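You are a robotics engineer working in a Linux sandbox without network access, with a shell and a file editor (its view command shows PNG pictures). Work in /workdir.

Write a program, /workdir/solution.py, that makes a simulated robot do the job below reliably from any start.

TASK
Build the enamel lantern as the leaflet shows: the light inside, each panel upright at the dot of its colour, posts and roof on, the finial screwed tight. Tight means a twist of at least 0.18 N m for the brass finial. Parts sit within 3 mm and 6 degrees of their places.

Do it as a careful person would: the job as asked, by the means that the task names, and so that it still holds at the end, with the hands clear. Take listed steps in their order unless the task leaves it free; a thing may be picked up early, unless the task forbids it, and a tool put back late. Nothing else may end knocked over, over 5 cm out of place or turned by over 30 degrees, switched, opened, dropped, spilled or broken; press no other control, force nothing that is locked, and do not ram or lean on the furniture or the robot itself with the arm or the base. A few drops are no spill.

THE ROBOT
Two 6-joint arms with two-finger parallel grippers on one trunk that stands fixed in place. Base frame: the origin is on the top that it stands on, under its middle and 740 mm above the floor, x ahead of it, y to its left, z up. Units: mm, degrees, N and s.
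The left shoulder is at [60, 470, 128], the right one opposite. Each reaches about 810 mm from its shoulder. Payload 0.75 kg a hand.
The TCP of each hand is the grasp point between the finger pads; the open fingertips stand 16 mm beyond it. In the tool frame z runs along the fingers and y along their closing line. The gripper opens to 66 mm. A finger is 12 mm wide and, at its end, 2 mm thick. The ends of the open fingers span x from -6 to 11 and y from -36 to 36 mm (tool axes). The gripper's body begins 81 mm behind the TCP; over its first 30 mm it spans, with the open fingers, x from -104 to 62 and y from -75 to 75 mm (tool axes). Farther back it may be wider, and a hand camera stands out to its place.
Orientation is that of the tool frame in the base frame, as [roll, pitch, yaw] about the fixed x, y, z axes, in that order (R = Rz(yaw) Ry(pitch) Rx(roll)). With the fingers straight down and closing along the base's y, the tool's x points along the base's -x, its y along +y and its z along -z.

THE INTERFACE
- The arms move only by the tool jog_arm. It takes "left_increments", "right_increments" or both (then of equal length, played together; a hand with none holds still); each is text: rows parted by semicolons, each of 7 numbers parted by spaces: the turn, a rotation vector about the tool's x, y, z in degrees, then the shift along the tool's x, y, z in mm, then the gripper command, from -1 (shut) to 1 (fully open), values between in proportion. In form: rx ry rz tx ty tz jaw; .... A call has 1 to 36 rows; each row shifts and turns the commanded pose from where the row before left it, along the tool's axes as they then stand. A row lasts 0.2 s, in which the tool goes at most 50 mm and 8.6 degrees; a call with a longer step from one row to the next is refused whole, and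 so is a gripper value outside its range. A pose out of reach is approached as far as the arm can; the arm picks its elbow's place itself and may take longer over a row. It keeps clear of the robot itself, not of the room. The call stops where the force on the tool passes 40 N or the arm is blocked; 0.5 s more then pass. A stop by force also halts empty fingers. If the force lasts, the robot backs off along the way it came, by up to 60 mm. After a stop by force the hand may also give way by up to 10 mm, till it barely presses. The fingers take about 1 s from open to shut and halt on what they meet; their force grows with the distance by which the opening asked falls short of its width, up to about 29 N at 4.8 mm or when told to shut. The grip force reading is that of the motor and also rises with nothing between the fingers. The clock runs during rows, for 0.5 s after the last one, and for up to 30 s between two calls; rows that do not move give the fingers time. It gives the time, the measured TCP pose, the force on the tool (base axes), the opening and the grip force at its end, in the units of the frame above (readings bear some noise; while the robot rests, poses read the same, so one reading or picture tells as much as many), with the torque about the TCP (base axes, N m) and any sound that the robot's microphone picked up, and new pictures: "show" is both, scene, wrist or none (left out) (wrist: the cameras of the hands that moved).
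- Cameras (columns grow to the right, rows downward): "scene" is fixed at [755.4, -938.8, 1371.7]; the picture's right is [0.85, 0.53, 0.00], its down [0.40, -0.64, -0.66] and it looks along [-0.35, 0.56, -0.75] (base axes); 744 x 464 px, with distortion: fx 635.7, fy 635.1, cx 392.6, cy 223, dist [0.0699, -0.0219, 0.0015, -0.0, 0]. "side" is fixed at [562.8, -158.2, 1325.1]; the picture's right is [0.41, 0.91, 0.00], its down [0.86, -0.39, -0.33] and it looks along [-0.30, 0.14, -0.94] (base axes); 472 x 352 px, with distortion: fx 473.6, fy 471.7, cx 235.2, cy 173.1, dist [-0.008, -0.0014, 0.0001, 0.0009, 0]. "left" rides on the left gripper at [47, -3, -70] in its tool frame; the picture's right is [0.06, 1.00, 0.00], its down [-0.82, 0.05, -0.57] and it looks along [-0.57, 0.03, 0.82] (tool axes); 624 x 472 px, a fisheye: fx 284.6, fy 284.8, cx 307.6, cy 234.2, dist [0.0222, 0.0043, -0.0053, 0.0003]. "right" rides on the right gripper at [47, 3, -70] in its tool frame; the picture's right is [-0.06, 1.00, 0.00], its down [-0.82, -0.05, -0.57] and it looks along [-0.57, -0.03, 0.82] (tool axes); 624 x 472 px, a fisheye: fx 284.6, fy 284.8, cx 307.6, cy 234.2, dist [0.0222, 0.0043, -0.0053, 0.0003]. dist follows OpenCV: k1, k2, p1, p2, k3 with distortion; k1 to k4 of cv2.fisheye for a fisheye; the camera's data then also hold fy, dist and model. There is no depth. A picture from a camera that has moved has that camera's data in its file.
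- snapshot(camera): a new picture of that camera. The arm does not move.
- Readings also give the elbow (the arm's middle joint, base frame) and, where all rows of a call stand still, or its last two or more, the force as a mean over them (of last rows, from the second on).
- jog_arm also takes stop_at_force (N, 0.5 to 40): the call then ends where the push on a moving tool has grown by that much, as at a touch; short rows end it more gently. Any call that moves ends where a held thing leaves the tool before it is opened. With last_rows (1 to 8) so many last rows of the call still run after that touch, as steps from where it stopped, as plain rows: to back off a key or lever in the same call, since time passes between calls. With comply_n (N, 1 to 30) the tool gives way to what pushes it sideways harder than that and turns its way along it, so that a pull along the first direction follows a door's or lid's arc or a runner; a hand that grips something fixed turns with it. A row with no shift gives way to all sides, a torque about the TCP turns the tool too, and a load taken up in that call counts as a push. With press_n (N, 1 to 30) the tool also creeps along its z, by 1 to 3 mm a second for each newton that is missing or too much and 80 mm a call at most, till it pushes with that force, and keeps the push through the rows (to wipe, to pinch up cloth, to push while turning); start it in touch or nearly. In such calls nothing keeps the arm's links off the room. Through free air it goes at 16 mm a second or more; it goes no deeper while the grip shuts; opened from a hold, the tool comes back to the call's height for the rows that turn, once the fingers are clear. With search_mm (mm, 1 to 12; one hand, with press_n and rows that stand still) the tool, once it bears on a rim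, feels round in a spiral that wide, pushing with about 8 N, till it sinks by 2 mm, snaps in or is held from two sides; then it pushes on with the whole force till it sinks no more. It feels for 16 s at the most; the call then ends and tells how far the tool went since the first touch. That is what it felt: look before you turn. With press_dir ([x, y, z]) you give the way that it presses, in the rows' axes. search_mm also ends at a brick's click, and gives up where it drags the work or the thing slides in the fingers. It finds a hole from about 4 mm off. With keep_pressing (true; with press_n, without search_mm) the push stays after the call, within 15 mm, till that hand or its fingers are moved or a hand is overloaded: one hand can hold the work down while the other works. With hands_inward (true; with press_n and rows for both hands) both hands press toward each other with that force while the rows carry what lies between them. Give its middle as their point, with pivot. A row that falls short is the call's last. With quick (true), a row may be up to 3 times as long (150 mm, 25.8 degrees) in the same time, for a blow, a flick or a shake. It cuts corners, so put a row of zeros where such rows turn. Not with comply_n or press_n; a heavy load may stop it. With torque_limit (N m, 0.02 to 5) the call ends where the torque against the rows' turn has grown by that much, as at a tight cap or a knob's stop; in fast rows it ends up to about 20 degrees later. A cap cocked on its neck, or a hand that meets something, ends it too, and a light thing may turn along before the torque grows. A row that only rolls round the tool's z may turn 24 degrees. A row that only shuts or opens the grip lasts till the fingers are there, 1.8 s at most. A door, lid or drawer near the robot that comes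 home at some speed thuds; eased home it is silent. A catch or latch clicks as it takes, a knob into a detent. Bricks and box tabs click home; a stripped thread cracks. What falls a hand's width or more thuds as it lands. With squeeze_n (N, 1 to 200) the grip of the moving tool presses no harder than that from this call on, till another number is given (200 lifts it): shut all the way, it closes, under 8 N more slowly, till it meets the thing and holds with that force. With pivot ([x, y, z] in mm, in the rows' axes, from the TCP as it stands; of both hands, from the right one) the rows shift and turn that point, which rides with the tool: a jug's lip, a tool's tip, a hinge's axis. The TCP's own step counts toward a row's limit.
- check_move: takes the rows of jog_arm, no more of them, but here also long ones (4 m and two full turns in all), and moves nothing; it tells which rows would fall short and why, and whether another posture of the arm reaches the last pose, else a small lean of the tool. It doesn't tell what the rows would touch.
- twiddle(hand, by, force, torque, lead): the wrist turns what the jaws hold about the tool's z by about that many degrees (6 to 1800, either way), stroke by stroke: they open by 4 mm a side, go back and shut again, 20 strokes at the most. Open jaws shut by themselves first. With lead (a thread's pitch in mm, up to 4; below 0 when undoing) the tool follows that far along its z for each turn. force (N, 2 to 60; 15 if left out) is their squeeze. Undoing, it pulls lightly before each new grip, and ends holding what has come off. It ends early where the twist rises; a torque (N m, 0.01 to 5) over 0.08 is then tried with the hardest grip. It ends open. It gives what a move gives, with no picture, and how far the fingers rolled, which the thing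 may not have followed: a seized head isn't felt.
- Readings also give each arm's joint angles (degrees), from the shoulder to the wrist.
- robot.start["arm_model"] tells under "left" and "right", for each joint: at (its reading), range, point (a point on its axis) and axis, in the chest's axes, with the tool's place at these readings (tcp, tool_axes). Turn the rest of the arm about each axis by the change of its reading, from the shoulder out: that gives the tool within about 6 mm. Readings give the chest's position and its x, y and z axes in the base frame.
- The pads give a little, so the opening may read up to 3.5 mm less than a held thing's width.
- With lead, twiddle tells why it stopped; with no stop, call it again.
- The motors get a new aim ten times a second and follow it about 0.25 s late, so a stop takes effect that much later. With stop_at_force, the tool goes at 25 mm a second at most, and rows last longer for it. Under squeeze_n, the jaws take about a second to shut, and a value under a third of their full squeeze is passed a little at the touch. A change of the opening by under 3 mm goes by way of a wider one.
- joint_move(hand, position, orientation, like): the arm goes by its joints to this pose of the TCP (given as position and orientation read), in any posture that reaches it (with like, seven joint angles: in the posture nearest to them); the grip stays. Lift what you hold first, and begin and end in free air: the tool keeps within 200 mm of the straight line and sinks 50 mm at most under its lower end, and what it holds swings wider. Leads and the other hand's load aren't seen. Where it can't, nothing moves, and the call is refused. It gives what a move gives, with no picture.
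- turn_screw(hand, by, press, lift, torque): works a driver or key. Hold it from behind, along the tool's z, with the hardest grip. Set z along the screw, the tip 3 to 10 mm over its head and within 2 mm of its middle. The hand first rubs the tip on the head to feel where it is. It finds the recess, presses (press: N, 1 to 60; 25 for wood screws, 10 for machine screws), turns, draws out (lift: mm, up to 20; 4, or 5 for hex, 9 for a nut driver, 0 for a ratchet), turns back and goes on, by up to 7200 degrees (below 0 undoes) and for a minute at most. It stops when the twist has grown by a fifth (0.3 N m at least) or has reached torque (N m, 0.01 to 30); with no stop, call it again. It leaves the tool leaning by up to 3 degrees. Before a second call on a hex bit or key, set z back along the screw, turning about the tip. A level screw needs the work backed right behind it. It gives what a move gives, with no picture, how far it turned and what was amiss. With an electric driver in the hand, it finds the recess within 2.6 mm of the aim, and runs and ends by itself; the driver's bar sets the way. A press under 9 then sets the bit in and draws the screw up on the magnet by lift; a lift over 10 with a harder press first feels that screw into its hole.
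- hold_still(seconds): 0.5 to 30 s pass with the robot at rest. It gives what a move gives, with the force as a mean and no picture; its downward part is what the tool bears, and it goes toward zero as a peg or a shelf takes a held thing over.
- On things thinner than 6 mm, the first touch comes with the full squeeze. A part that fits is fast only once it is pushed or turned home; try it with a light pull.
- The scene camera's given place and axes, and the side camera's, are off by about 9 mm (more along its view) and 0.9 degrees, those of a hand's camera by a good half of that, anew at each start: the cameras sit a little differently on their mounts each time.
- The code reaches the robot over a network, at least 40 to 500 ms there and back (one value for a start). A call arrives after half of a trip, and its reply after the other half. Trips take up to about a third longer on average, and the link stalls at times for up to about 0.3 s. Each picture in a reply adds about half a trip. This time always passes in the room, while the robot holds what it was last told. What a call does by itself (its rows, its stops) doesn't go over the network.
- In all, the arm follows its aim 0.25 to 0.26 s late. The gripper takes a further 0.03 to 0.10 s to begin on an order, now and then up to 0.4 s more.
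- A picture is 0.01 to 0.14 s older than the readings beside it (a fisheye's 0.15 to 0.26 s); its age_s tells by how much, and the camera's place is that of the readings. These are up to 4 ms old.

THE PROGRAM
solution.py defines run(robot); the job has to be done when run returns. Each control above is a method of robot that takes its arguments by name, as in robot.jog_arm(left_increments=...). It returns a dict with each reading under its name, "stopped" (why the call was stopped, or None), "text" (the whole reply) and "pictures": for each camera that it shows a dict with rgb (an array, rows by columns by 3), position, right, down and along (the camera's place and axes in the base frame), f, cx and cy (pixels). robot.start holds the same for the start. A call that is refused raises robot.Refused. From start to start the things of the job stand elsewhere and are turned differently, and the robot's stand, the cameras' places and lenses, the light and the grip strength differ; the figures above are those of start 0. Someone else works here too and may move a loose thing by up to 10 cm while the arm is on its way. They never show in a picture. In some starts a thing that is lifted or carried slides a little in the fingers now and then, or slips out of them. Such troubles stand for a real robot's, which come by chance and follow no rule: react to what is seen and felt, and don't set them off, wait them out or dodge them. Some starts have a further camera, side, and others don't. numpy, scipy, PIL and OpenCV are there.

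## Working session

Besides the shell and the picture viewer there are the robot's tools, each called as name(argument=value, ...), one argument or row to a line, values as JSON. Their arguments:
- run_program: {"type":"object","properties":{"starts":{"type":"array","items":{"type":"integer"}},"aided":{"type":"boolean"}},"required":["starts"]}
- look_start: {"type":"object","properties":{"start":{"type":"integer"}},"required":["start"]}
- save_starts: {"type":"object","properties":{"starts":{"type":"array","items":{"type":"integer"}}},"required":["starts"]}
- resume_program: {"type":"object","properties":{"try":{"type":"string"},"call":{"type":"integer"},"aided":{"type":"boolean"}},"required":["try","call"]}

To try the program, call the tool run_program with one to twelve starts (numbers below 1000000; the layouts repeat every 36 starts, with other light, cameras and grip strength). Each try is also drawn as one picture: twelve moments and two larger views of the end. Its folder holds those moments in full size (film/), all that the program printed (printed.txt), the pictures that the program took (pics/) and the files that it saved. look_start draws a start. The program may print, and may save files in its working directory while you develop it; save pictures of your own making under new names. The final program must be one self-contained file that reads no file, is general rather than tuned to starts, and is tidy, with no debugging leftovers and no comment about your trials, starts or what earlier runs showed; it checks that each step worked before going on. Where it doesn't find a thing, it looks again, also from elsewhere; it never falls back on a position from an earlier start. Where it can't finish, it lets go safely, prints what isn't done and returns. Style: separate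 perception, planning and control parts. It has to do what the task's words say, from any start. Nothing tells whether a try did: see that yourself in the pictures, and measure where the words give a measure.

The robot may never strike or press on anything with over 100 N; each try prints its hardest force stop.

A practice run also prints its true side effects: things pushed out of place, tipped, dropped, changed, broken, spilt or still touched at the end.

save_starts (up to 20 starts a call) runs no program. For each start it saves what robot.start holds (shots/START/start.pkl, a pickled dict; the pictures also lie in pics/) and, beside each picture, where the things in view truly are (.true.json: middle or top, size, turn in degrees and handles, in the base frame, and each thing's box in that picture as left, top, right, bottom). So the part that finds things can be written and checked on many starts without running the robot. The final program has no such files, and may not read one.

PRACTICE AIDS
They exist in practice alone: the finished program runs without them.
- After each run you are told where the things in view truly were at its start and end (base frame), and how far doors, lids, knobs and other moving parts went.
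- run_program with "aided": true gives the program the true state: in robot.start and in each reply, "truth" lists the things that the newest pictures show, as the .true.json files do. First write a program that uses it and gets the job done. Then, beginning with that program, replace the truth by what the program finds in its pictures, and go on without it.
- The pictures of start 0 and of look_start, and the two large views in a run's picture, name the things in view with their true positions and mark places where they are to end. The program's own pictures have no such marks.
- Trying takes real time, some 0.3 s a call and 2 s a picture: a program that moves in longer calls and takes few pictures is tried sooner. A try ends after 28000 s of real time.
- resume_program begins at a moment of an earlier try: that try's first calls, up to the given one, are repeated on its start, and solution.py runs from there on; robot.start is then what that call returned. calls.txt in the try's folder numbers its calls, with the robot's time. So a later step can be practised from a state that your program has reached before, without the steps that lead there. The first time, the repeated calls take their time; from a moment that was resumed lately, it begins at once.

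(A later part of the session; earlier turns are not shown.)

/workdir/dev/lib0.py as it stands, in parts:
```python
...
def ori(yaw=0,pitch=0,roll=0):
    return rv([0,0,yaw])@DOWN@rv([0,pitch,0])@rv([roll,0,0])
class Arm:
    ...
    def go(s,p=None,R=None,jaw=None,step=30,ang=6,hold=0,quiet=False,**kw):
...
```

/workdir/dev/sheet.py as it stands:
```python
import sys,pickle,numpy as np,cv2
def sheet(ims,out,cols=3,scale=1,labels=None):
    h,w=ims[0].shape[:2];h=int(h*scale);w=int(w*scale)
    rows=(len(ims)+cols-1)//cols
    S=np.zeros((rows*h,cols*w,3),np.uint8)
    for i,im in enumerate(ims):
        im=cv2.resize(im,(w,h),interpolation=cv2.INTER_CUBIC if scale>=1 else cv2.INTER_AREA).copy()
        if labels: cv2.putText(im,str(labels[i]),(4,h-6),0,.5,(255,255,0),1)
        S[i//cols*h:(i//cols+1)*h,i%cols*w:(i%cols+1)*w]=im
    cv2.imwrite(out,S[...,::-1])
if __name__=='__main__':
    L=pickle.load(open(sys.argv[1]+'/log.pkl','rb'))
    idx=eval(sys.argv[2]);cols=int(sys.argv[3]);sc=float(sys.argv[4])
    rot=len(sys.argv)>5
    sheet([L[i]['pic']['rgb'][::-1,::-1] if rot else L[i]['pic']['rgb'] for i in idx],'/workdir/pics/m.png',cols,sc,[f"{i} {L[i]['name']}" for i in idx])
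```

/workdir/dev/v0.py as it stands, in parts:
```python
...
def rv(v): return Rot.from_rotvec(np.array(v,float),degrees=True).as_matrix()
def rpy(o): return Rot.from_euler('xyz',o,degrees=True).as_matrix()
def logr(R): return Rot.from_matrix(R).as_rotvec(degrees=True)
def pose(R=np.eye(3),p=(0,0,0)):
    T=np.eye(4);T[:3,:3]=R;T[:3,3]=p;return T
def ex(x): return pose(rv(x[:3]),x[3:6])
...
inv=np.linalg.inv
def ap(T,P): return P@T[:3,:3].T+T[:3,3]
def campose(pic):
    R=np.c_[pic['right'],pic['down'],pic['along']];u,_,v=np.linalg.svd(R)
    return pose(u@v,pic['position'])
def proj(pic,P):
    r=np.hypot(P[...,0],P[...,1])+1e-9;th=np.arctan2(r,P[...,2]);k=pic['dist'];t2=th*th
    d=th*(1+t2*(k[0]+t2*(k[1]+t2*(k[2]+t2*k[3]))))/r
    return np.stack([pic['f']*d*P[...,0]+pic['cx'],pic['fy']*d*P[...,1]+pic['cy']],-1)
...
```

View /workdir/pics/m.png

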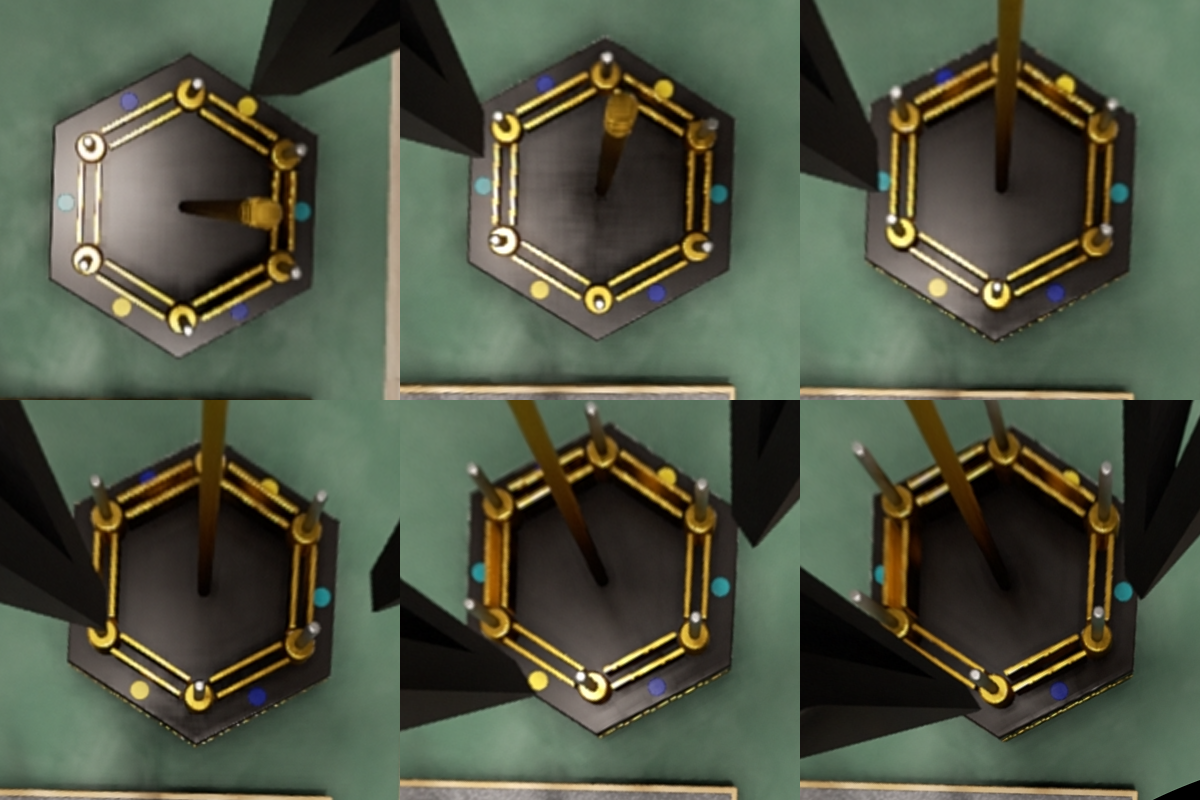

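```bash
cd /workdir/dev; cat > edge0.py <<'E'
from v0 import *
def line(a,b,n):
    a=np.array(a,float);b=np.array(b,float);t=(np.arange(n)+.5)/n
    return a+t[:,None]*(b-a),np.tile((b-a)/np.linalg.norm(b-a),(n,1))
def circle(c,r,n):
    a=np.arange(n)*2*np.pi/n
    return np.array(c,float)+r*np.c_[np.cos(a),np.sin(a),0*a],np.c_[-np.sin(a),np.cos(a),0*a]
def sample(ch,uv):
    return cv2.remap(ch,uv[...,0].astype(np.float32),uv[...,1].astype(np.float32),cv2.INTER_CUBIC,borderMode=cv2.BORDER_REPLICATE)
def search(ch,uv,nrm,reach,sign=1,step=.25):
    """falling edge along nrm (sign=1), or any (sign=0)"""
    s=np.arange(-reach-1,reach+1.01,step);t=np.c_[-nrm[:,1],nrm[:,0]]
    prof=sum(sample(ch,uv[:,None]+s[None,:,None]*nrm[:,None]+k*t[:,None]) for k in(-1,0,1))/3
    k=int(round(.75/step));g=prof[:,:-2*k]-prof[:,2*k:];s=s[k:-k]
    if g.ndim==3: g=np.linalg.norm(g,axis=2)
    elif sign==0: g=abs(g)
    pk=(g[:,1:-1]>=g[:,:-2])&(g[:,1:-1]>g[:,2:])
    sc=np.where(pk,g[:,1:-1],0)*np.exp(-.5*(s[1:-1]/(reach*.8))**2)
    j=sc.argmax(1)+1;i=np.arange(len(j));a,b,c=g[i,j-1],g[i,j],g[i,j+1]
    return s[j]+step*np.clip(.5*(a-c)/(a-2*b+c-1e-9),-1,1),np.where(sc.max(1)>0,b,0)
def normals(pic,T,P,D):
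    uv=proj(pic,ap(T,P));t=proj(pic,ap(T,P+.05*D))-uv;t/=np.linalg.norm(t,axis=1,keepdims=True)+1e-12
    return uv,np.c_[-t[:,1],t[:,0]]
def draw(pic,pts,box=None,s=3,gamma=.8):
    im=pic['rgb']
    if box is None: box=(0,0,im.shape[1],im.shape[0])
    M=np.array([[s,0,-box[0]*s],[0,s,-box[1]*s]],float)
    c=cv2.warpAffine(im,M,(int(box[2]*s),int(box[3]*s)),flags=cv2.INTER_CUBIC);c=(255*(c/255.)**gamma).astype(np.uint8)
    for uv,col in pts:
        for q in (np.asarray(uv).reshape(-1,2)-box[:2])*s:
            if np.all(abs(q)<5000): cv2.circle(c,(int(q[0]*16),int(q[1]*16)),16,col,-1,cv2.LINE_AA,4)
    return c
E
cat > t2.py <<'E'
from edge0 import *
from sheet import sheet
L=pickle.load(open('/workdir/runs/004_start11/log.pkl','rb'))
names=['zp','ad','rd','zr','a0','a1','a2','a3','Rc','rc','zc','Rp','zt','rt']
g0=np.array([18,71,5,28,53.5,56,62,64.5,68,9,28,91,56,1.8])
def model(g):
    zp,ad,rd,zr,a0,a1,a2,a3,Rc,rc,zc,Rp,zt,rt=g;P=[];D=[];K=[]
    for k in range(6):
        Rm=rv([0,0,60*k]);Rs=rv([0,0,60*k+30])
        def add(e,R,kind): P.append(e[0]@R.T);D.append(e[1]@R.T);K.extend([kind]*len(e[0]))
        add(circle((ad,0,zp),rd,12),Rs,0)
        for a,s in((a0,-1),(a1,1),(a2,-1),(a3,1)): add(line((a,-20*s,zr),(a,20*s,zr),10),Rs,1)
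        add(circle((Rc,0,zc),rc,20),Rm,2)
        add(line((Rp*.866,-40,zp),(Rp*.866,40,zp),12),Rs,3)
        add(circle((Rc,0,zt),rt,8),Rm,4)
    return np.vstack(P),np.vstack(D),np.array(K)
idx=[6,7,8,9,10,11,12,13,16,18,19,20,21,22]
Ts=[]
for i in idx:
    pic=L[i]['pic'];b=[t for t in L[i]['truth'] if 'base' in t['name']][0]
    T=inv(campose(pic))@pose(rv([0,0,b['yaw']]),b['centre'][:2]+[0])
    f=pic['rgb'].astype(np.float32);br=cv2.GaussianBlur(np.clip(f[...,0]-f[...,2],0,200),(0,0),1.2)
    P=np.vstack([line((a,-22,28),(a,22,28),10)[0]@rv([0,0,60*k+30]).T for k in range(6) for a in(54.7,63.2)]+[circle((68,0,28),6.5,10)[0]@rv([0,0,60*k]).T for k in range(6)])
    best=max((sample(br,proj(pic,ap(T@ex([0,0,w,x,y,z]),P))[None]).mean(),w,x,y,z) for w in range(-6,7,3) for x in range(-24,25,2) for y in range(-24,25,2) for z in(-8,0,8))
    print(i,best);Ts.append(T@ex([0,0,*best[1:]]))
g=g0.copy()
for it,reach in enumerate([4,3,3,2,2,2,2,1.5,1.5]):
    P,D,K=model(g);obs=[]
    for i,T in zip(idx,Ts):
        pic=L[i]['pic'];f=pic['rgb'].astype(np.float32);uv,n=normals(pic,T,P,D)
        d,s=search(f[...,:2].mean(2),uv,n,reach);d2,s2=search(f,uv,n,reach)
        m=(K==0)|(K==3);d[m]=d2[m];s[m]=s2[m]
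        dark=cv2.dilate((cv2.medianBlur(pic['rgb'],9).max(2)<22).astype(np.uint8),np.ones((7,7)))
        ok=(s>np.where(m,15,30))&(sample(dark.astype(np.float32),uv[None])[0]<.5)&(uv>5).all(1)&(uv<[618,466]).all(1)
        obs.append((ok,uv+d[:,None]*n,n))
    def res(x):
        gg=g+x[:len(g)];P,_,_=model(gg);r=[x[:len(g)]*(5 if it<2 else .02),[(gg[0]-18)*30,(gg[8]-68)*30]]
        for j,(i,T,(ok,q,n)) in enumerate(zip(idx,Ts,obs)):
            r.append(((proj(L[i]['pic'],ap(T@ex(x[len(g)+6*j:][:6]),P[ok]))-q[ok])*n[ok]).sum(1))
        return np.concatenate(r)
    o=least_squares(res,np.zeros(len(g)+6*len(idx)),loss='cauchy',f_scale=.15*reach,max_nfev=8)
    Ts=[T@ex(o.x[len(g)+6*j:][:6]) for j,T in enumerate(Ts)];g=g+o.x[:len(g)]
    print(np.median(abs(o.fun)),dict(zip(names,g.round(2).tolist())))
P,D,K=model(g);ims=[]
for i,T in zip(idx,Ts):
    pic=L[i]['pic'];b=[t for t in L[i]['truth'] if 'base' in t['name']][0]
    W=pose(rv([0,0,b['yaw']]),b['centre'][:2]+[0])@inv(T);C=campose(pic)
    print(i,'true-read',W[:3,3]-C[:3,3],logr(W[:3,:3]@C[:3,:3].T),L[i]['read']['right_joint angles'])
    if i in(11,22):
        uv=proj(pic,ap(T,P));c=np.median(uv,0);ims.append(draw(pic,[(uv,(255,0,0))],(c[0]-125,c[1]-125,250,250),3))
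sheet(ims,'/workdir/pics/m.png',2,1)
E
time python3 t2.py
```

```text
6 (np.float32(65.2763), 0, -4, 8, -8)
7 (np.float32(76.98196), 0, 8, 0, -8)
8 (np.float32(81.20531), -3, 12, 0, -8)
9 (np.float32(79.9924), -3, 12, -2, -8)
10 (np.float32(90.95493), -3, 14, 0, 0)
11 (np.float32(86.85784), -3, 12, -2, 0)
12 (np.float32(84.67535), -3, 16, 4, 0)
13 (np.float32(75.074356), -3, 14, 4, 0)
16 (np.float32(67.34252), -3, 14, 8, 0)
18 (np.float32(87.66363), 0, 20, 12, -8)
19 (np.float32(85.766525), 0, 18, 10, 0)
20 (np.float32(59.911034), 0, 24, 8, 0)
21 (np.float32(52.451027), -3, 16, 2, 8)
22 (np.float32(48.863964), -3, 10, 0, 8)
0.25860628788917245 {'zp': 18.26, 'ad': 72.31, 'rd': 5.33, 'zr': 29.58, 'a0': 51.59, 'a1': 54.42, 'a2': 61.69, 'a3': 64.56, 'Rc': 67.03, 'rc': 8.12, 'zc': 29.48, 'Rp': 93.37, 'zt': 53.83, 'rt': 2.23}
0.23482218930048857 {'zp': 18.2, 'ad': 72.72, 'rd': 5.42, 'zr': 29.64, 'a0': 51.56, 'a1': 54.39, 'a2': 61.68, 'a3': 64.55, 'Rc': 67.04, 'rc': 8.17, 'zc': 29.48, 'Rp': 93.67, 'zt': 53.76, 'rt': 2.17}
0.23597764012237948 {'zp': 18.01, 'ad': 72.81, 'rd': 5.42, 'zr': 29.46, 'a0': 51.59, 'a1': 54.42, 'a2': 61.71, 'a3': 64.58, 'Rc': 67.08, 'rc': 8.18, 'zc': 29.31, 'Rp': 93.75, 'zt': 53.56, 'rt': 2.17}
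0.2266444039085434 {'zp': 17.99, 'ad': 72.93, 'rd': 5.42, 'zr': 29.41, 'a0': 51.64, 'a1': 54.47, 'a2': 61.78, 'a3': 64.65, 'Rc': 67.14, 'rc': 8.18, 'zc': 29.25, 'Rp': 93.77, 'zt': 53.58, 'rt': 2.18}
0.22573875204332003 {'zp': 18.0, 'ad': 73.01, 'rd': 5.42, 'zr': 29.41, 'a0': 51.69, 'a1': 54.53, 'a2': 61.84, 'a3': 64.71, 'Rc': 67.2, 'rc': 8.19, 'zc': 29.25, 'Rp': 93.83, 'zt': 53.61, 'rt': 2.18}
0.2215944747822965 {'zp': 18.0, 'ad': 73.92, 'rd': 5.49, 'zr': 29.54, 'a0': 52.32, 'a1': 55.2, 'a2': 62.6, 'a3': 65.51, 'Rc': 68.02, 'rc': 8.29, 'zc': 29.38, 'Rp': 94.98, 'zt': 54.05, 'rt': 2.21}
0.22403081200991026 {'zp': 18.0, 'ad': 73.89, 'rd': 5.49, 'zr': 29.52, 'a0': 52.3, 'a1': 55.18, 'a2': 62.57, 'a3': 65.48, 'Rc': 68.0, 'rc': 8.29, 'zc': 29.36, 'Rp': 94.94, 'zt': 54.01, 'rt': 2.21}
0.21522781718686837 {'zp': 18.0, 'ad': 73.91, 'rd': 5.5, 'zr': 29.47, 'a0': 52.3, 'a1': 55.18, 'a2': 62.57, 'a3': 65.49, 'Rc': 68.0, 'rc': 8.28, 'zc': 29.27, 'Rp': 94.86, 'zt': 53.97, 'rt': 2.21}
0.21301608158996824 {'zp': 18.0, 'ad': 73.92, 'rd': 5.51, 'zr': 29.44, 'a0': 52.31, 'a1': 55.18, 'a2': 62.58, 'a3': 65.49, 'Rc': 68.0, 'rc': 8.28, 'zc': 29.24, 'Rp': 94.83, 'zt': 53.95, 'rt': 2.21}
6 true-read [ 3.82  9.22 10.04] [-1.14 -0.85  1.14] [66.5, 27.8, 0.0, 50.3, 8.8, 106.4, 65.2]
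7 true-read [-2.95  2.26 13.46] [-2.1  -0.51  0.82] [71.7, 35.0, 0.0, 39.9, -4.3, 115.2, -22.7]
8 true-read [-1.71 -4.04 12.38] [-1.68 -0.85  1.45] [67.2, 12.6, 0.0, 74.1, -0.4, 94.1, -26.0]
9 true-read [-2.04 -5.03  9.31] [-1.44 -0.97  1.91] [67.2, 12.4, 0.0, 86.2, -0.4, 81.1, -26.0]
10 true-read [ 1.01 -6.23 10.76] [-2.14 -0.95  1.84] [63.2, 15.1, 0.0, 82.9, -0.4, 82.3, -60.0]
11 true-read [ 0.84 -5.89  8.72] [-2.09 -0.95  2.21] [63.2, 17.6, 0.0, 90.1, -0.4, 71.8, -60.1]
12 true-read [ 4.67 -6.53  8.19] [-2.22 -1.04  2.01] [61.9, 24.0, 0.0, 80.6, -0.2, 75.4, -91.4]
13 true-read [ 4.81 -5.87  6.73] [-2.1  -0.85  2.23] [61.9, 25.7, 0.0, 82.1, 0.1, 71.1, -91.7]
16 true-read [ 7.36 -4.6   6.9 ] [-2.27 -1.32  1.76] [62.1, 32.7, 0.0, 70.4, 0.5, 75.9, -120.8]
18 true-read [ 6.17 -5.37 12.09] [-2.29 -1.83  1.31] [65.2, 27.9, 0.0, 57.2, -0.4, 94.9, -118.4]
19 true-read [ 8.83 -5.02  6.85] [-2.18 -1.38  1.81] [55.9, 43.7, 0.0, 38.5, 25.3, 114.7, -120.5]
20 true-read [10.11 -7.07 11.74] [-2.95 -1.26  1.66] [49.8, 13.1, 0.0, 79.1, 0.0, 88.3, -133.5]
21 true-read [ 10.41 -10.57   8.65] [-2.38 -0.89  2.22] [53.2, 0.4, 0.0, 106.8, -0.1, 73.0, -130.1]
22 true-read [  8.52 -10.68   6.45] [-2.08 -1.21  2.57] [53.2, 4.7, 0.0, 114.6, -0.1, 59.8, -129.9]
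real	0m27.966s
user	0m37.828s
sys	0m0.261s
```

View /workdir/pics/m.png

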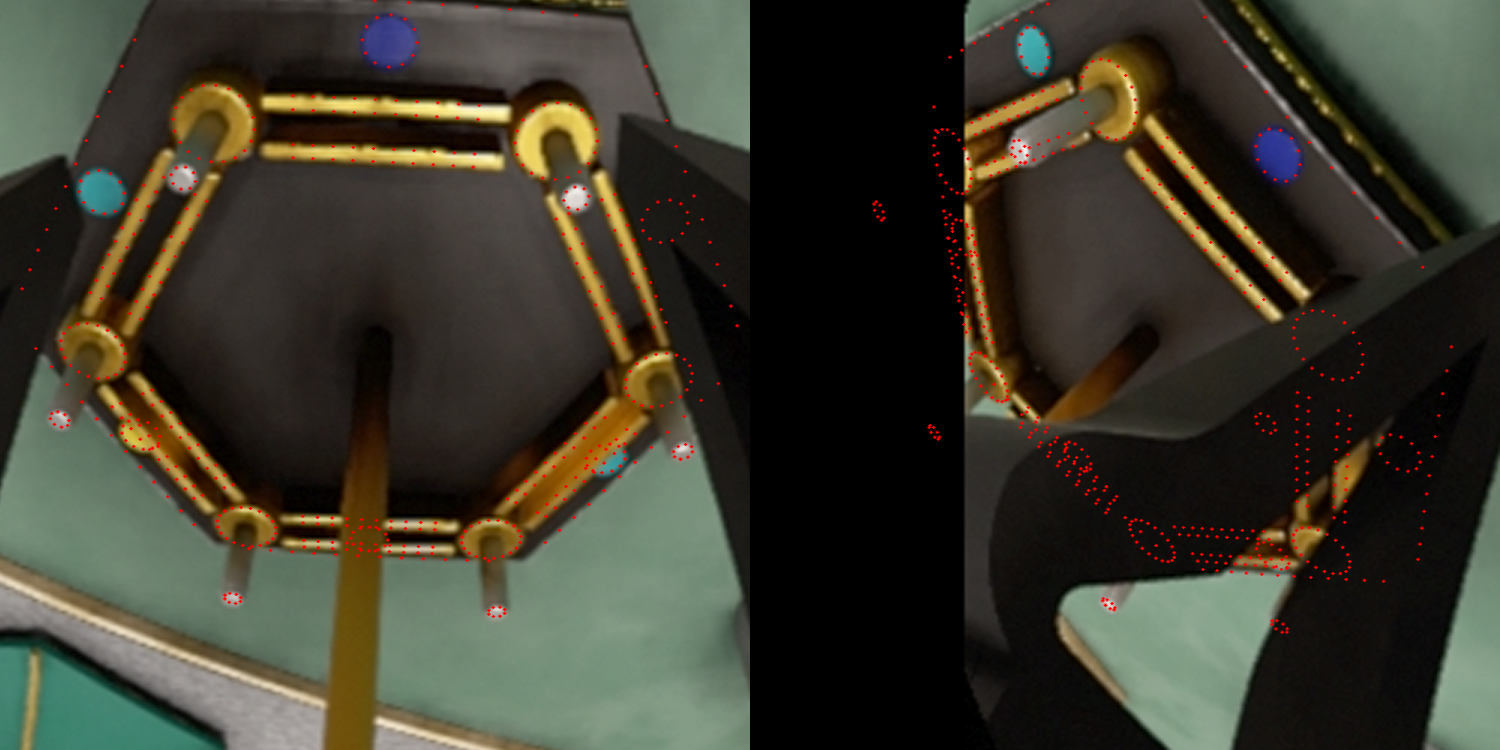

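```bash
cd /workdir/dev; cat > t3.py <<'E'
from v0 import *
L=pickle.load(open('/workdir/runs/004_start11/log.pkl','rb'))
def fk(q,side,g):
    s=1 if side=='right' else -1
    T=pose(rv([0,0,s*q[0]]),[g[0],-s*g[1],g[2]])@ex([0,q[1],0,0,0,0])@ex([0,q[3],0,g[3],0,g[4]])
    E=T[:3,3]
    return T@pose(rv([0,0,s*q[4]]),[0,0,g[5]])@ex([0,q[5],0,0,0,0])@pose(rv([0,0,s*q[6]]),[0,0,g[6]]),E
def res(g):
    r=[]
    for l in L:
      for s in('left','right'):
        d=l['read'];T,E=fk(d[s+'_joint angles'],s,g)
        r+=[*(T[:3,3]-d[s+'_position']),*(E-d[s+'_elbow']),*logr(T[:3,:3].T@rpy(d[s+'_orientation']))*5]
    return np.array(r)
o=least_squares(res,[60,470,128,60,300,300,200]);print(o.x,o.fun.reshape(-1,9).std(0),o.fun.reshape(-1,9).mean(0)); print(o.fun.reshape(-1,9)[:4])
E
python3 t3.py
```

```text
[ 60.27 469.74 127.21  59.43 300.21 299.85 199.11] [0.3  0.23 0.26 1.32 1.52 1.54 0.27 0.28 0.36] [ 0.07 -0.05 -0.04 -0.07 -0.23  0.04  0.01 -0.25 -0.05]
[[-0.19  0.07  0.12  1.02  1.77 -0.16  0.21  0.03 -0.31]
 [ 0.33 -0.27  0.17  0.93 -0.52 -1.3  -0.09  0.    0.44]
 [-0.29  0.15 -0.39  1.02  1.77 -0.16  0.54 -0.34 -0.31]
 [ 0.42 -0.14 -0.64 -3.74 -1.06  0.28  0.6  -0.11  0.21]]
```

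```bash
cd /workdir/dev; cat > kin0.py <<'E'
from v0 import *
def chain(q,side):
    s=1 if side=='right' else -1
    T=pose(p=[60,-s*470,128]);S=[]
    for a,ax,off in zip(q,[(0,0,1),(0,1,0),(0,1,0),(0,0,1),(0,1,0),(0,0,1)],[(0,0,0),(0,0,0),(60,0,300),(0,0,0),(0,0,300),(0,0,0)]):
        ax=np.array(ax,float)*(s if ax[2] else 1)
        T=T@pose(rv(ax*a),off);S.append((T[:3,:3]@ax,T[:3,3]))
    T=T@pose(p=(0,0,199.5))
    return T,S
def fk(q,side): return chain(q,side)[0]
def jac(q,side):
    T,S=chain(q,side)
    return np.array([np.r_[a,np.cross(a,T[:3,3]-p)*np.pi/180] for a,p in S]).T
def ik(T,q,side):
    q=np.array(q,float)
    for i in range(20):
        F=fk(q,side);e=np.r_[logr(T[:3,:3]@F[:3,:3].T),T[:3,3]-F[:3,3]]
        d=np.linalg.solve(jac(q,side),e);q+=d*min(1,20/abs(d).max()) if abs(d).max()>0 else 0
        if abs(d).max()<1e-5:break
    return q
def q6(r,side): return np.array(r[side+'_joint angles'])[[0,1,3,4,5,6]]
def Tread(r,side): return pose(rpy(r[side+'_orientation']),r[side+'_position'])
E
cat > ../solution.py <<'E'
import sys,os
sys.path.insert(0,'/workdir/dev')
from lib0 import *
from kin0 import *
def run(robot):
    R=Arm(robot,'right');data=[]
    def rec(tag):
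        r=R.last;q=ik(Tread(r,'right'),q6(r,'right'),'right');qc=ik(pose(R.R,R.p),q,'right')
        data.append(dict(tag=tag,t=r['t'],q=q,qc=qc,qr=q6(r,'right'),F=np.array(r['right_force']),Fm=r.get('right_mean force'),M=np.array(r['right_ft_torque'])))
    def goq(q,tag,**k):
        T=fk(q,'right');R.go(T[:3,3],T[:3,:3],quiet=True,**k);rec(tag)
    R.go([270,-150,270],ori(30),hold=2);rec('init')
    for i in range(4):
        R.last=robot.hold_still(seconds=[.5,1,2,4][i]);rec('hold')
    q=data[-1]['qc'].copy()
    for j in range(6):
        st=[.1,.1,.1,.2,.2,.2][j]
        for d in [st*4]*4+[-st]*16+[st]*16+[-st*4]*4:
            q[j]+=d;goq(q,j)
    pickle.dump(data,open('fr.pkl','wb'))
E
```

```text
(no output)
```

run_program(
  starts=[11,3],
)

```text
start 11: the program ran to its end; ended at 217 s after 245 calls; force stops 0; side effects: none; picture: runs/005_start11/film.png
truly, at the start (base frame, mm): lantern base middle [223.0, -21.0, 94.0], turned 89.0 degrees; blue crane panel middle [200.0, -280.0, 67.0], turned 90.0 degrees; teal pine panel middle [125.0, -190.0, 67.0], turned 90.0 degrees; yellow blossom panel middle [50.0, -280.0, 67.0], turned 90.0 degrees; blue crane panel middle [50.0, -190.0, 67.0], turned 90.0 degrees; teal pine panel middle [200.0, -190.0, 67.0], turned 90.0 degrees; yellow blossom panel middle [125.0, -280.0, 67.0], turned 90.0 degrees; red lantern post middle [95.0, 195.0, 63.0], turned 90.0 degrees; red lantern post middle [95.0, 255.0, 63.0], turned 90.0 degrees; red lantern post middle [95.0, 315.0, 63.0], turned 90.0 degrees; red lantern post middle [40.0, 195.0, 63.0], turned 90.0 degrees; red lantern post middle [40.0, 255.0, 63.0], turned 90.0 degrees; red lantern post middle [40.0, 315.0, 63.0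], turned 90.0 degrees; cream ring light middle [329.0, -293.0, 23.0], turned -121.0 degrees; green lantern roof middle [238.0, 259.0, 34.0], turned 162.0 degrees; brass finial middle [342.0, -199.0, 20.0], turned -15.0 degrees
truly, at the end (base frame, mm): lantern base middle [223.0, -21.0, 94.0], turned 89.0 degrees; blue crane panel middle [200.0, -280.0, 67.0], turned 90.0 degrees; teal pine panel middle [125.0, -190.0, 67.0], turned 90.0 degrees; yellow blossom panel middle [50.0, -280.0, 67.0], turned 90.0 degrees; blue crane panel middle [50.0, -190.0, 67.0], turned 90.0 degrees; teal pine panel middle [200.0, -190.0, 67.0], turned 90.0 degrees; yellow blossom panel middle [125.0, -280.0, 67.0], turned 90.0 degrees; red lantern post middle [95.0, 195.0, 63.0], turned 90.0 degrees; red lantern post middle [95.0, 255.0, 63.0], turned 90.0 degrees; red lantern post middle [95.0, 315.0, 63.0], turned 90.0 degrees; red lantern post middle [40.0, 195.0, 63.0], turned 90.0 degrees; red lantern post middle [40.0, 255.0, 63.0], turned 90.0 degrees; red lantern post middle [40.0, 315.0, 63.0], turned 90.0 degrees; cream ring light middle [329.0, -293.0, 23.0], turned -121.0 degrees; green lantern roof middle [238.0, 259.0, 34.0], turned 162.0 degrees; brass finial middle [342.0, -199.0, 20.0], turned -15.0 degrees
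right t 2.0 cmd [ 270. -150.  270.] err [ 1.  -0.7 -6.6] [-0.92  0.4  -0.6 ] F [-0.1, -0.1, -3.7] q [56.6, 5.7, 0.0, 76.1, -0.1, 99.2, 27.1] open 65.9

start 3: the program ran to its end; ended at 240 s after 245 calls; force stops 0; side effects: none; picture: runs/005_start3/film.png
truly, at the start (base frame, mm): lantern base middle [216.0, 5.0, 94.0], turned -80.0 degrees; blue crane panel middle [200.0, -280.0, 67.0], turned 90.0 degrees; teal pine panel middle [125.0, -190.0, 67.0], turned 90.0 degrees; yellow blossom panel middle [50.0, -280.0, 67.0], turned 90.0 degrees; blue crane panel middle [50.0, -190.0, 67.0], turned 90.0 degrees; teal pine panel middle [200.0, -190.0, 67.0], turned 90.0 degrees; yellow blossom panel middle [125.0, -280.0, 67.0], turned 90.0 degrees; red lantern post middle [95.0, 195.0, 63.0], turned 90.0 degrees; red lantern post middle [95.0, 255.0, 63.0], turned 90.0 degrees; red lantern post middle [95.0, 315.0, 63.0], turned 90.0 degrees; red lantern post middle [40.0, 195.0, 63.0], turned 90.0 degrees; red lantern post middle [40.0, 255.0, 63.0], turned 90.0 degrees; red lantern post middle [40.0, 315.0, 63.0], turned 90.0 degrees; cream ring light middle [324.0, -261.0, 25.0], turned -4.0 degrees; green lantern roof middle [254.0, 250.0, 34.0], turned -174.0 degrees; brass finial middle [310.0, -105.0, 12.0], turned 124.0 degrees
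truly, at the end (base frame, mm): lantern base middle [216.0, 5.0, 94.0], turned -80.0 degrees; blue crane panel middle [200.0, -280.0, 67.0], turned 90.0 degrees; teal pine panel middle [125.0, -190.0, 67.0], turned 90.0 degrees; yellow blossom panel middle [50.0, -280.0, 67.0], turned 90.0 degrees; blue crane panel middle [50.0, -190.0, 67.0], turned 90.0 degrees; teal pine panel middle [200.0, -190.0, 67.0], turned 90.0 degrees; yellow blossom panel middle [125.0, -280.0, 67.0], turned 90.0 degrees; red lantern post middle [95.0, 195.0, 63.0], turned 90.0 degrees; red lantern post middle [95.0, 255.0, 63.0], turned 90.0 degrees; red lantern post middle [95.0, 315.0, 63.0], turned 90.0 degrees; red lantern post middle [40.0, 195.0, 63.0], turned 90.0 degrees; red lantern post middle [40.0, 255.0, 63.0], turned 90.0 degrees; red lantern post middle [40.0, 315.0, 63.0], turned 90.0 degrees; cream ring light middle [324.0, -261.0, 25.0], turned -4.0 degrees; green lantern roof middle [254.0, 250.0, 34.0], turned -174.0 degrees; brass finial middle [310.0, -105.0, 12.0], turned 124.0 degrees
right t 2.1 cmd [ 270. -150.  270.] err [ 2.2  0.2 -4.2] [-0.56  0.37 -0.6 ] F [2.1, 3.6, -0.9] q [56.4, 5.9, 0.0, 75.4, 0.1, 99.4, 26.9] open 65.8
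```

```bash
cd /workdir; ls runs; python3 -c "import matplotlib; print(matplotlib.__version__)"
```

```text
003_start11
004_start11
005_start11
005_start3Traceback (most recent call last):
  File "<string>", line 1, in <module>
    import matplotlib; print(matplotlib.__version__)
    ^^^^^^^^^^^^^^^^^
ModuleNotFoundError: No module named 'matplotlib'
```

```bash
cd /workdir/dev; cat > t4.py <<'E'
from kin0 import *
np.set_printoptions(precision=2,suppress=True,linewidth=250)
for s in('11','3'):
    D=pickle.load(open(f'../runs/005_start{s}/fr.pkl','rb'))
    for d in D[:5]: print(d['tag'],d['t'],d['qc']-d['q'],d['F'],d['M'])
    for j in range(6):
        E=[d for d in D if d['tag']==j]
        print('j',j,'e',' '.join(f"{100*(d['qc'][j]-d['q'][j]):.0f}" for d in E))
        J=jac(E[0]['q'],'right')
        if s=='11':print('   tau',' '.join(f"{100*(J[:3,j]@d['M']+J[3:,j]@d['F']*180/np.pi/1000):.0f}" for d in E))
E
python3 t4.py; ls -la --time-style=full-iso ../runs/005_start*/
```

```text
init 2.0 [ 0.1  -0.49 -0.65  0.17  0.15 -0.48] [-0.1 -0.1 -3.7] [ 0.11  0.01 -0.06]
hold 3.2 [ 0.13 -0.49 -0.57  0.08  0.12 -0.45] [ 0.3 -0.8 -3.7] [ 0.08 -0.02 -0.07]
hold 4.8 [ 0.09 -0.39 -0.64  0.13  0.18 -0.39] [ 1.  -0.6 -2.7] [ 0.09  0.04 -0.11]
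hold 7.4 [ 0.05 -0.38 -0.51  0.17  0.13 -0.42] [ 1.  -0.3 -2.5] [ 0.05  0.01 -0.07]
hold 12.1 [ 0.08 -0.34 -0.41  0.13  0.13 -0.4 ] [ 0.7  1.  -2.3] [ 0.07 -0.04 -0.04]
j 0 e 33 25 19 14 5 -8 -19 -28 -32 -32 -33 -39 -32 -34 -45 -53 -56 -59 -48 -54 -39 -26 -16 -6 4 17 -1 8 11 23 31 25 33 11 10 10 -30 -31 -57 -43
   tau -24 -23 -7 -38 5 -18 -10 18 38 7 11 32 18 8 -0 3 17 22 33 11 0 46 -27 4 -13 -55 -33 -3 -1 -25 -35 -24 -11 15 -59 -29 -11 -4 12 25
j 1 e 26 69 46 45 27 16 6 4 -8 -19 -29 -39 -45 -59 -65 -73 -84 -83 -92 -101 -84 -69 -61 -51 -40 -24 -15 -6 4 14 19 31 41 52 51 58 18 -27 -63 -88
   tau -39 -90 -16 -20 -7 13 14 24 42 16 38 9 80 97 16 43 67 64 48 97 110 85 91 68 27 32 61 -11 -59 -41 -11 -4 -39 -47 -58 -63 -45 8 27 73
j 2 e 1 14 17 0 -16 -27 -29 -35 -49 -55 -55 -63 -68 -60 -72 -48 -60 -62 -78 -53 -47 -35 -25 -16 -6 -3 3 19 5 11 19 17 -6 0 8 16 -13 -37 -72 -81
   tau -231 -215 -210 -237 -153 -28 30 66 8 -26 119 169 128 100 97 166 48 63 33 157 156 -73 -110 -234 -98 -160 -171 -136 -215 -174 -131 -165 -178 -112 -151 -115 104 210 137 142
j 3 e 39 38 45 35 15 8 -12 -18 -2 1 3 -3 -10 -7 -18 -24 19 17 -3 -23 -3 22 42 26 46 34 31 42 35 23 43 41 29 22 42 35 4 -8 -11 -0
   tau 3 -18 -13 -9 -18 0 9 1 7 -5 9 12 12 4 -8 -6 2 -1 19 11 -6 3 -12 7 -7 -7 4 -3 -2 -7 10 -14 -4 -14 -13 -10 7 -22 11 29
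j 4 e 1 9 11 38 9 -28 -20 19 1 -18 3 -2 -22 -9 -30 -1 -21 4 -7 -19 0 17 37 7 18 26 36 55 68 32 52 67 28 15 33 23 27 32 32 -7
   tau 31 -22 -6 -84 -24 11 -13 -98 -82 22 -91 11 -10 -53 40 6 1 -48 -23 3 -68 -41 -53 6 23 -36 -74 -115 -91 -37 -64 -97 34 19 7 45 -30 -51 -38 33
j 5 e 23 22 33 16 -2 -22 -9 -29 -48 -36 -37 -56 -76 -64 -76 -15 -36 -56 -47 -57 -37 -18 5 22 22 42 42 32 32 12 32 22 42 32 22 41 -39 -49 -49 -59
   tau -6 -8 -6 -10 -9 -9 7 8 7 7 7 2 7 9 7 9 7 3 9 6 4 1 -0 2 -8 -6 -5 -9 -14 -6 -7 -8 -7 -6 -8 -9 -1 9 4 4
init 2.1 [ 0.26 -0.63 -0.   -0.01 -0.04 -0.34] [ 2.1  3.6 -0.9] [ 0.04 -0.09 -0.07]
hold 3.3 [ 0.26 -0.63  0.05 -0.   -0.08 -0.24] [ 1.8  2.8 -0.9] [ 0.04 -0.05 -0.05]
hold 5.0 [ 0.29 -0.6   0.06 -0.09 -0.09 -0.22] [2.9 3.7 0.6] [-0.01 -0.02 -0.07]
hold 7.8 [ 0.29 -0.5  -0.07 -0.05  0.03 -0.22] [2.8 3.8 0.1] [-0.03 -0.01 -0.05]
hold 12.5 [ 0.26 -0.47 -0.02 -0.05 -0.05 -0.25] [ 1.9  3.2 -0.1] [-0.02 -0.01 -0.06]
j 0 e 30 23 -6 9 -5 -16 -28 -38 -45 -54 -41 -48 -38 -42 -43 -43 -39 -48 -40 -37 -24 -15 -3 6 16 25 20 13 22 22 32 29 34 22 29 18 -22 -21 -55 -37
j 1 e 36 71 63 30 17 10 0 -16 -27 -31 -43 -51 -62 -69 -60 -66 -75 -86 -77 -74 -57 -47 -40 -25 -14 -4 3 16 25 37 44 49 48 51 38 47 7 -38 -73 -93
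j 2 e 41 48 48 20 1 -9 -24 -36 -42 -57 -10 -18 -23 -33 -51 -59 -57 -18 -21 -31 -24 -16 -5 4 0 7 17 10 -2 8 4 11 25 18 27 -6 -25 -50 -28 -35
j 3 e 35 42 40 35 1 -14 6 -14 3 -17 -6 -21 -14 -2 -18 -6 -26 -14 -7 -18 15 40 51 17 41 52 22 42 62 19 39 9 20 40 6 26 -18 -8 3 -4
j 4 e 28 40 50 54 25 -1 -9 -16 -2 -0 -14 -29 36 6 9 -12 -6 -13 -32 -41 5 21 42 31 41 61 -4 23 6 24 42 7 24 28 46 35 -26 10 -9 -27
j 5 e 37 41 43 49 20 -2 -20 -19 -17 -38 -57 -57 -67 4 -16 -36 -44 -64 -34 -46 -25 -5 18 27 36 57 18 30 9 29 26 46 66 39 31 -2 -43 -45 -22 -36
../runs/005_start11/:
total 1544
drwxr-xr-x 4 agent agent    4096 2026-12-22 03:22:25.630007922 +0000 .
drwxr-xr-x 6 agent agent    4096 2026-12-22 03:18:34.826017782 +0000 ..
-rw-r--r-- 1 agent agent    4692 1970-01-01 00:00:00.000000000 +0000 calls.txt
drwxr-xr-x 2 agent agent    4096 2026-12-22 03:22:25.558007925 +0000 film
-rw-r--r-- 1 agent agent 1450308 1970-01-01 00:00:00.000000000 +0000 film.png
-rw-r--r-- 1 agent agent   91942 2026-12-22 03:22:13.050008459 +0000 fr.pkl
drwxr-xr-x 2 agent agent    4096 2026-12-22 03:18:32.796225451 +0000 pics
-rw-r--r-- 1 agent agent     151 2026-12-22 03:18:35.211996822 +0000 printed.txt
-rw-r--r-- 1 agent agent     855 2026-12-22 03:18:32.215080154 +0000 solution.py

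../runs/005_start3/:
total 1312
drwxr-xr-x 4 agent agent    4096 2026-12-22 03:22:38.150007387 +0000 .
drwxr-xr-x 6 agent agent    4096 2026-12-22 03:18:34.826017782 +0000 ..
-rw-r--r-- 1 agent agent    4703 1970-01-01 00:00:00.000000000 +0000 calls.txt
drwxr-xr-x 2 agent agent    4096 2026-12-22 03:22:38.130007388 +0000 film
-rw-r--r-- 1 agent agent 1215701 1970-01-01 00:00:00.000000000 +0000 film.png
-rw-r--r-- 1 agent agent   91942 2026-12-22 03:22:25.027214087 +0000 fr.pkl
drwxr-xr-x 2 agent agent    4096 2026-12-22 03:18:35.388688683 +0000 pics
-rw-r--r-- 1 agent agent     148 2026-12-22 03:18:37.220796242 +0000 printed.txt
-rw-r--r-- 1 agent agent     855 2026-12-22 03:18:34.834747558 +0000 solution.py
```

```bash
cd /workdir; cat >> dev/lib0.py <<'E'
def play(a,Ts,jaw=None,**kw):
    """rows through a list of 4x4 poses"""
    jaw=a.jaw if jaw is None else jaw
    rows=[];p,R=a.p,a.R
    for T in Ts:
        rows.append([*Rot.from_matrix(R.T@T[:3,:3]).as_rotvec(degrees=True),*(R.T@(T[:3,3]-p)),jaw]);p,R=T[:3,3].copy(),T[:3,:3].copy()
    a.last=a.r.jog_arm(**{a.side+'_increments':';'.join(' '.join(f'{x:.5f}' for x in r) for r in rows)},**kw)
    if a.last['stopped']: print('STOP',a.last['stopped'])
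    a.p,a.R,a.jaw=p,R,jaw
    return a.last
E
cat > solution.py <<'E'
import sys,os
sys.path.insert(0,'/workdir/dev')
from lib0 import *
from kin0 import *
def run(robot):
    R=Arm(robot,'right');rng=np.random.default_rng(0)
    R.go([270,-100,310],ori(30),hold=2)
    T0=pose(R.R,R.p);q0=ik(T0,q6(R.last,'right'),'right')
    tip=np.array([0,0,105,1.])
    def trial(name,path,n=8):
        E=[];Q=[]
        for i in range(n):
            T=pose(p=rng.uniform(-2,2,3))@T0;q=ik(T,q0,'right')
            r=play(R,path(T,q));M=Tread(r,'right')
            E.append((M@tip-T@tip)[:3]);Q.append(ik(M,q,'right')-q)
        E=np.array(E);Q=np.array(Q)
        print(name,'mean',E[1:].mean(0),'sd',E[1:].std(0),'q',Q[1:].mean(0),Q[1:].std(0))
    up=lambda T,z,y=0:pose(p=[-.8*y,.6*y,z])@T
    F=lambda q:fk(q,'right')
    trial('down5',lambda T,q:[up(T,20,8)]*2+[up(T,z) for z in(15,10,5,0)])
    trial('down2',lambda T,q:[up(T,20,8)]*2+[up(T,z) for z in range(18,-1,-2)])
    trial('down1row',lambda T,q:[up(T,15,8)]*3+[T])
    w=np.array([1,1.5,1.2,1.2,1.2,1.2])
    trial('joint1',lambda T,q:[F(q+1.5*w)]*3+[T])
    trial('joint4',lambda T,q:[F(q+2*w)]*2+[F(q+k*w) for k in(1.5,1,.5,0)])
    trial('dither8',lambda T,q:[F(q+(-1)**k*w*(1-k/8)) for k in range(9)])
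    trial('dither16',lambda T,q:[F(q+(-1)**k*w*(1-k/16)) for k in range(17)])
    trial('ditherslow',lambda T,q:[F(q+(-1)**(k//2)*w*.8*(1-k/20)) for k in range(21)])
    trial('ditherconst',lambda T,q:[F(q+(-1)**k*w*.6) for k in range(8)]+[T])
E
```

```text
(no output)
```

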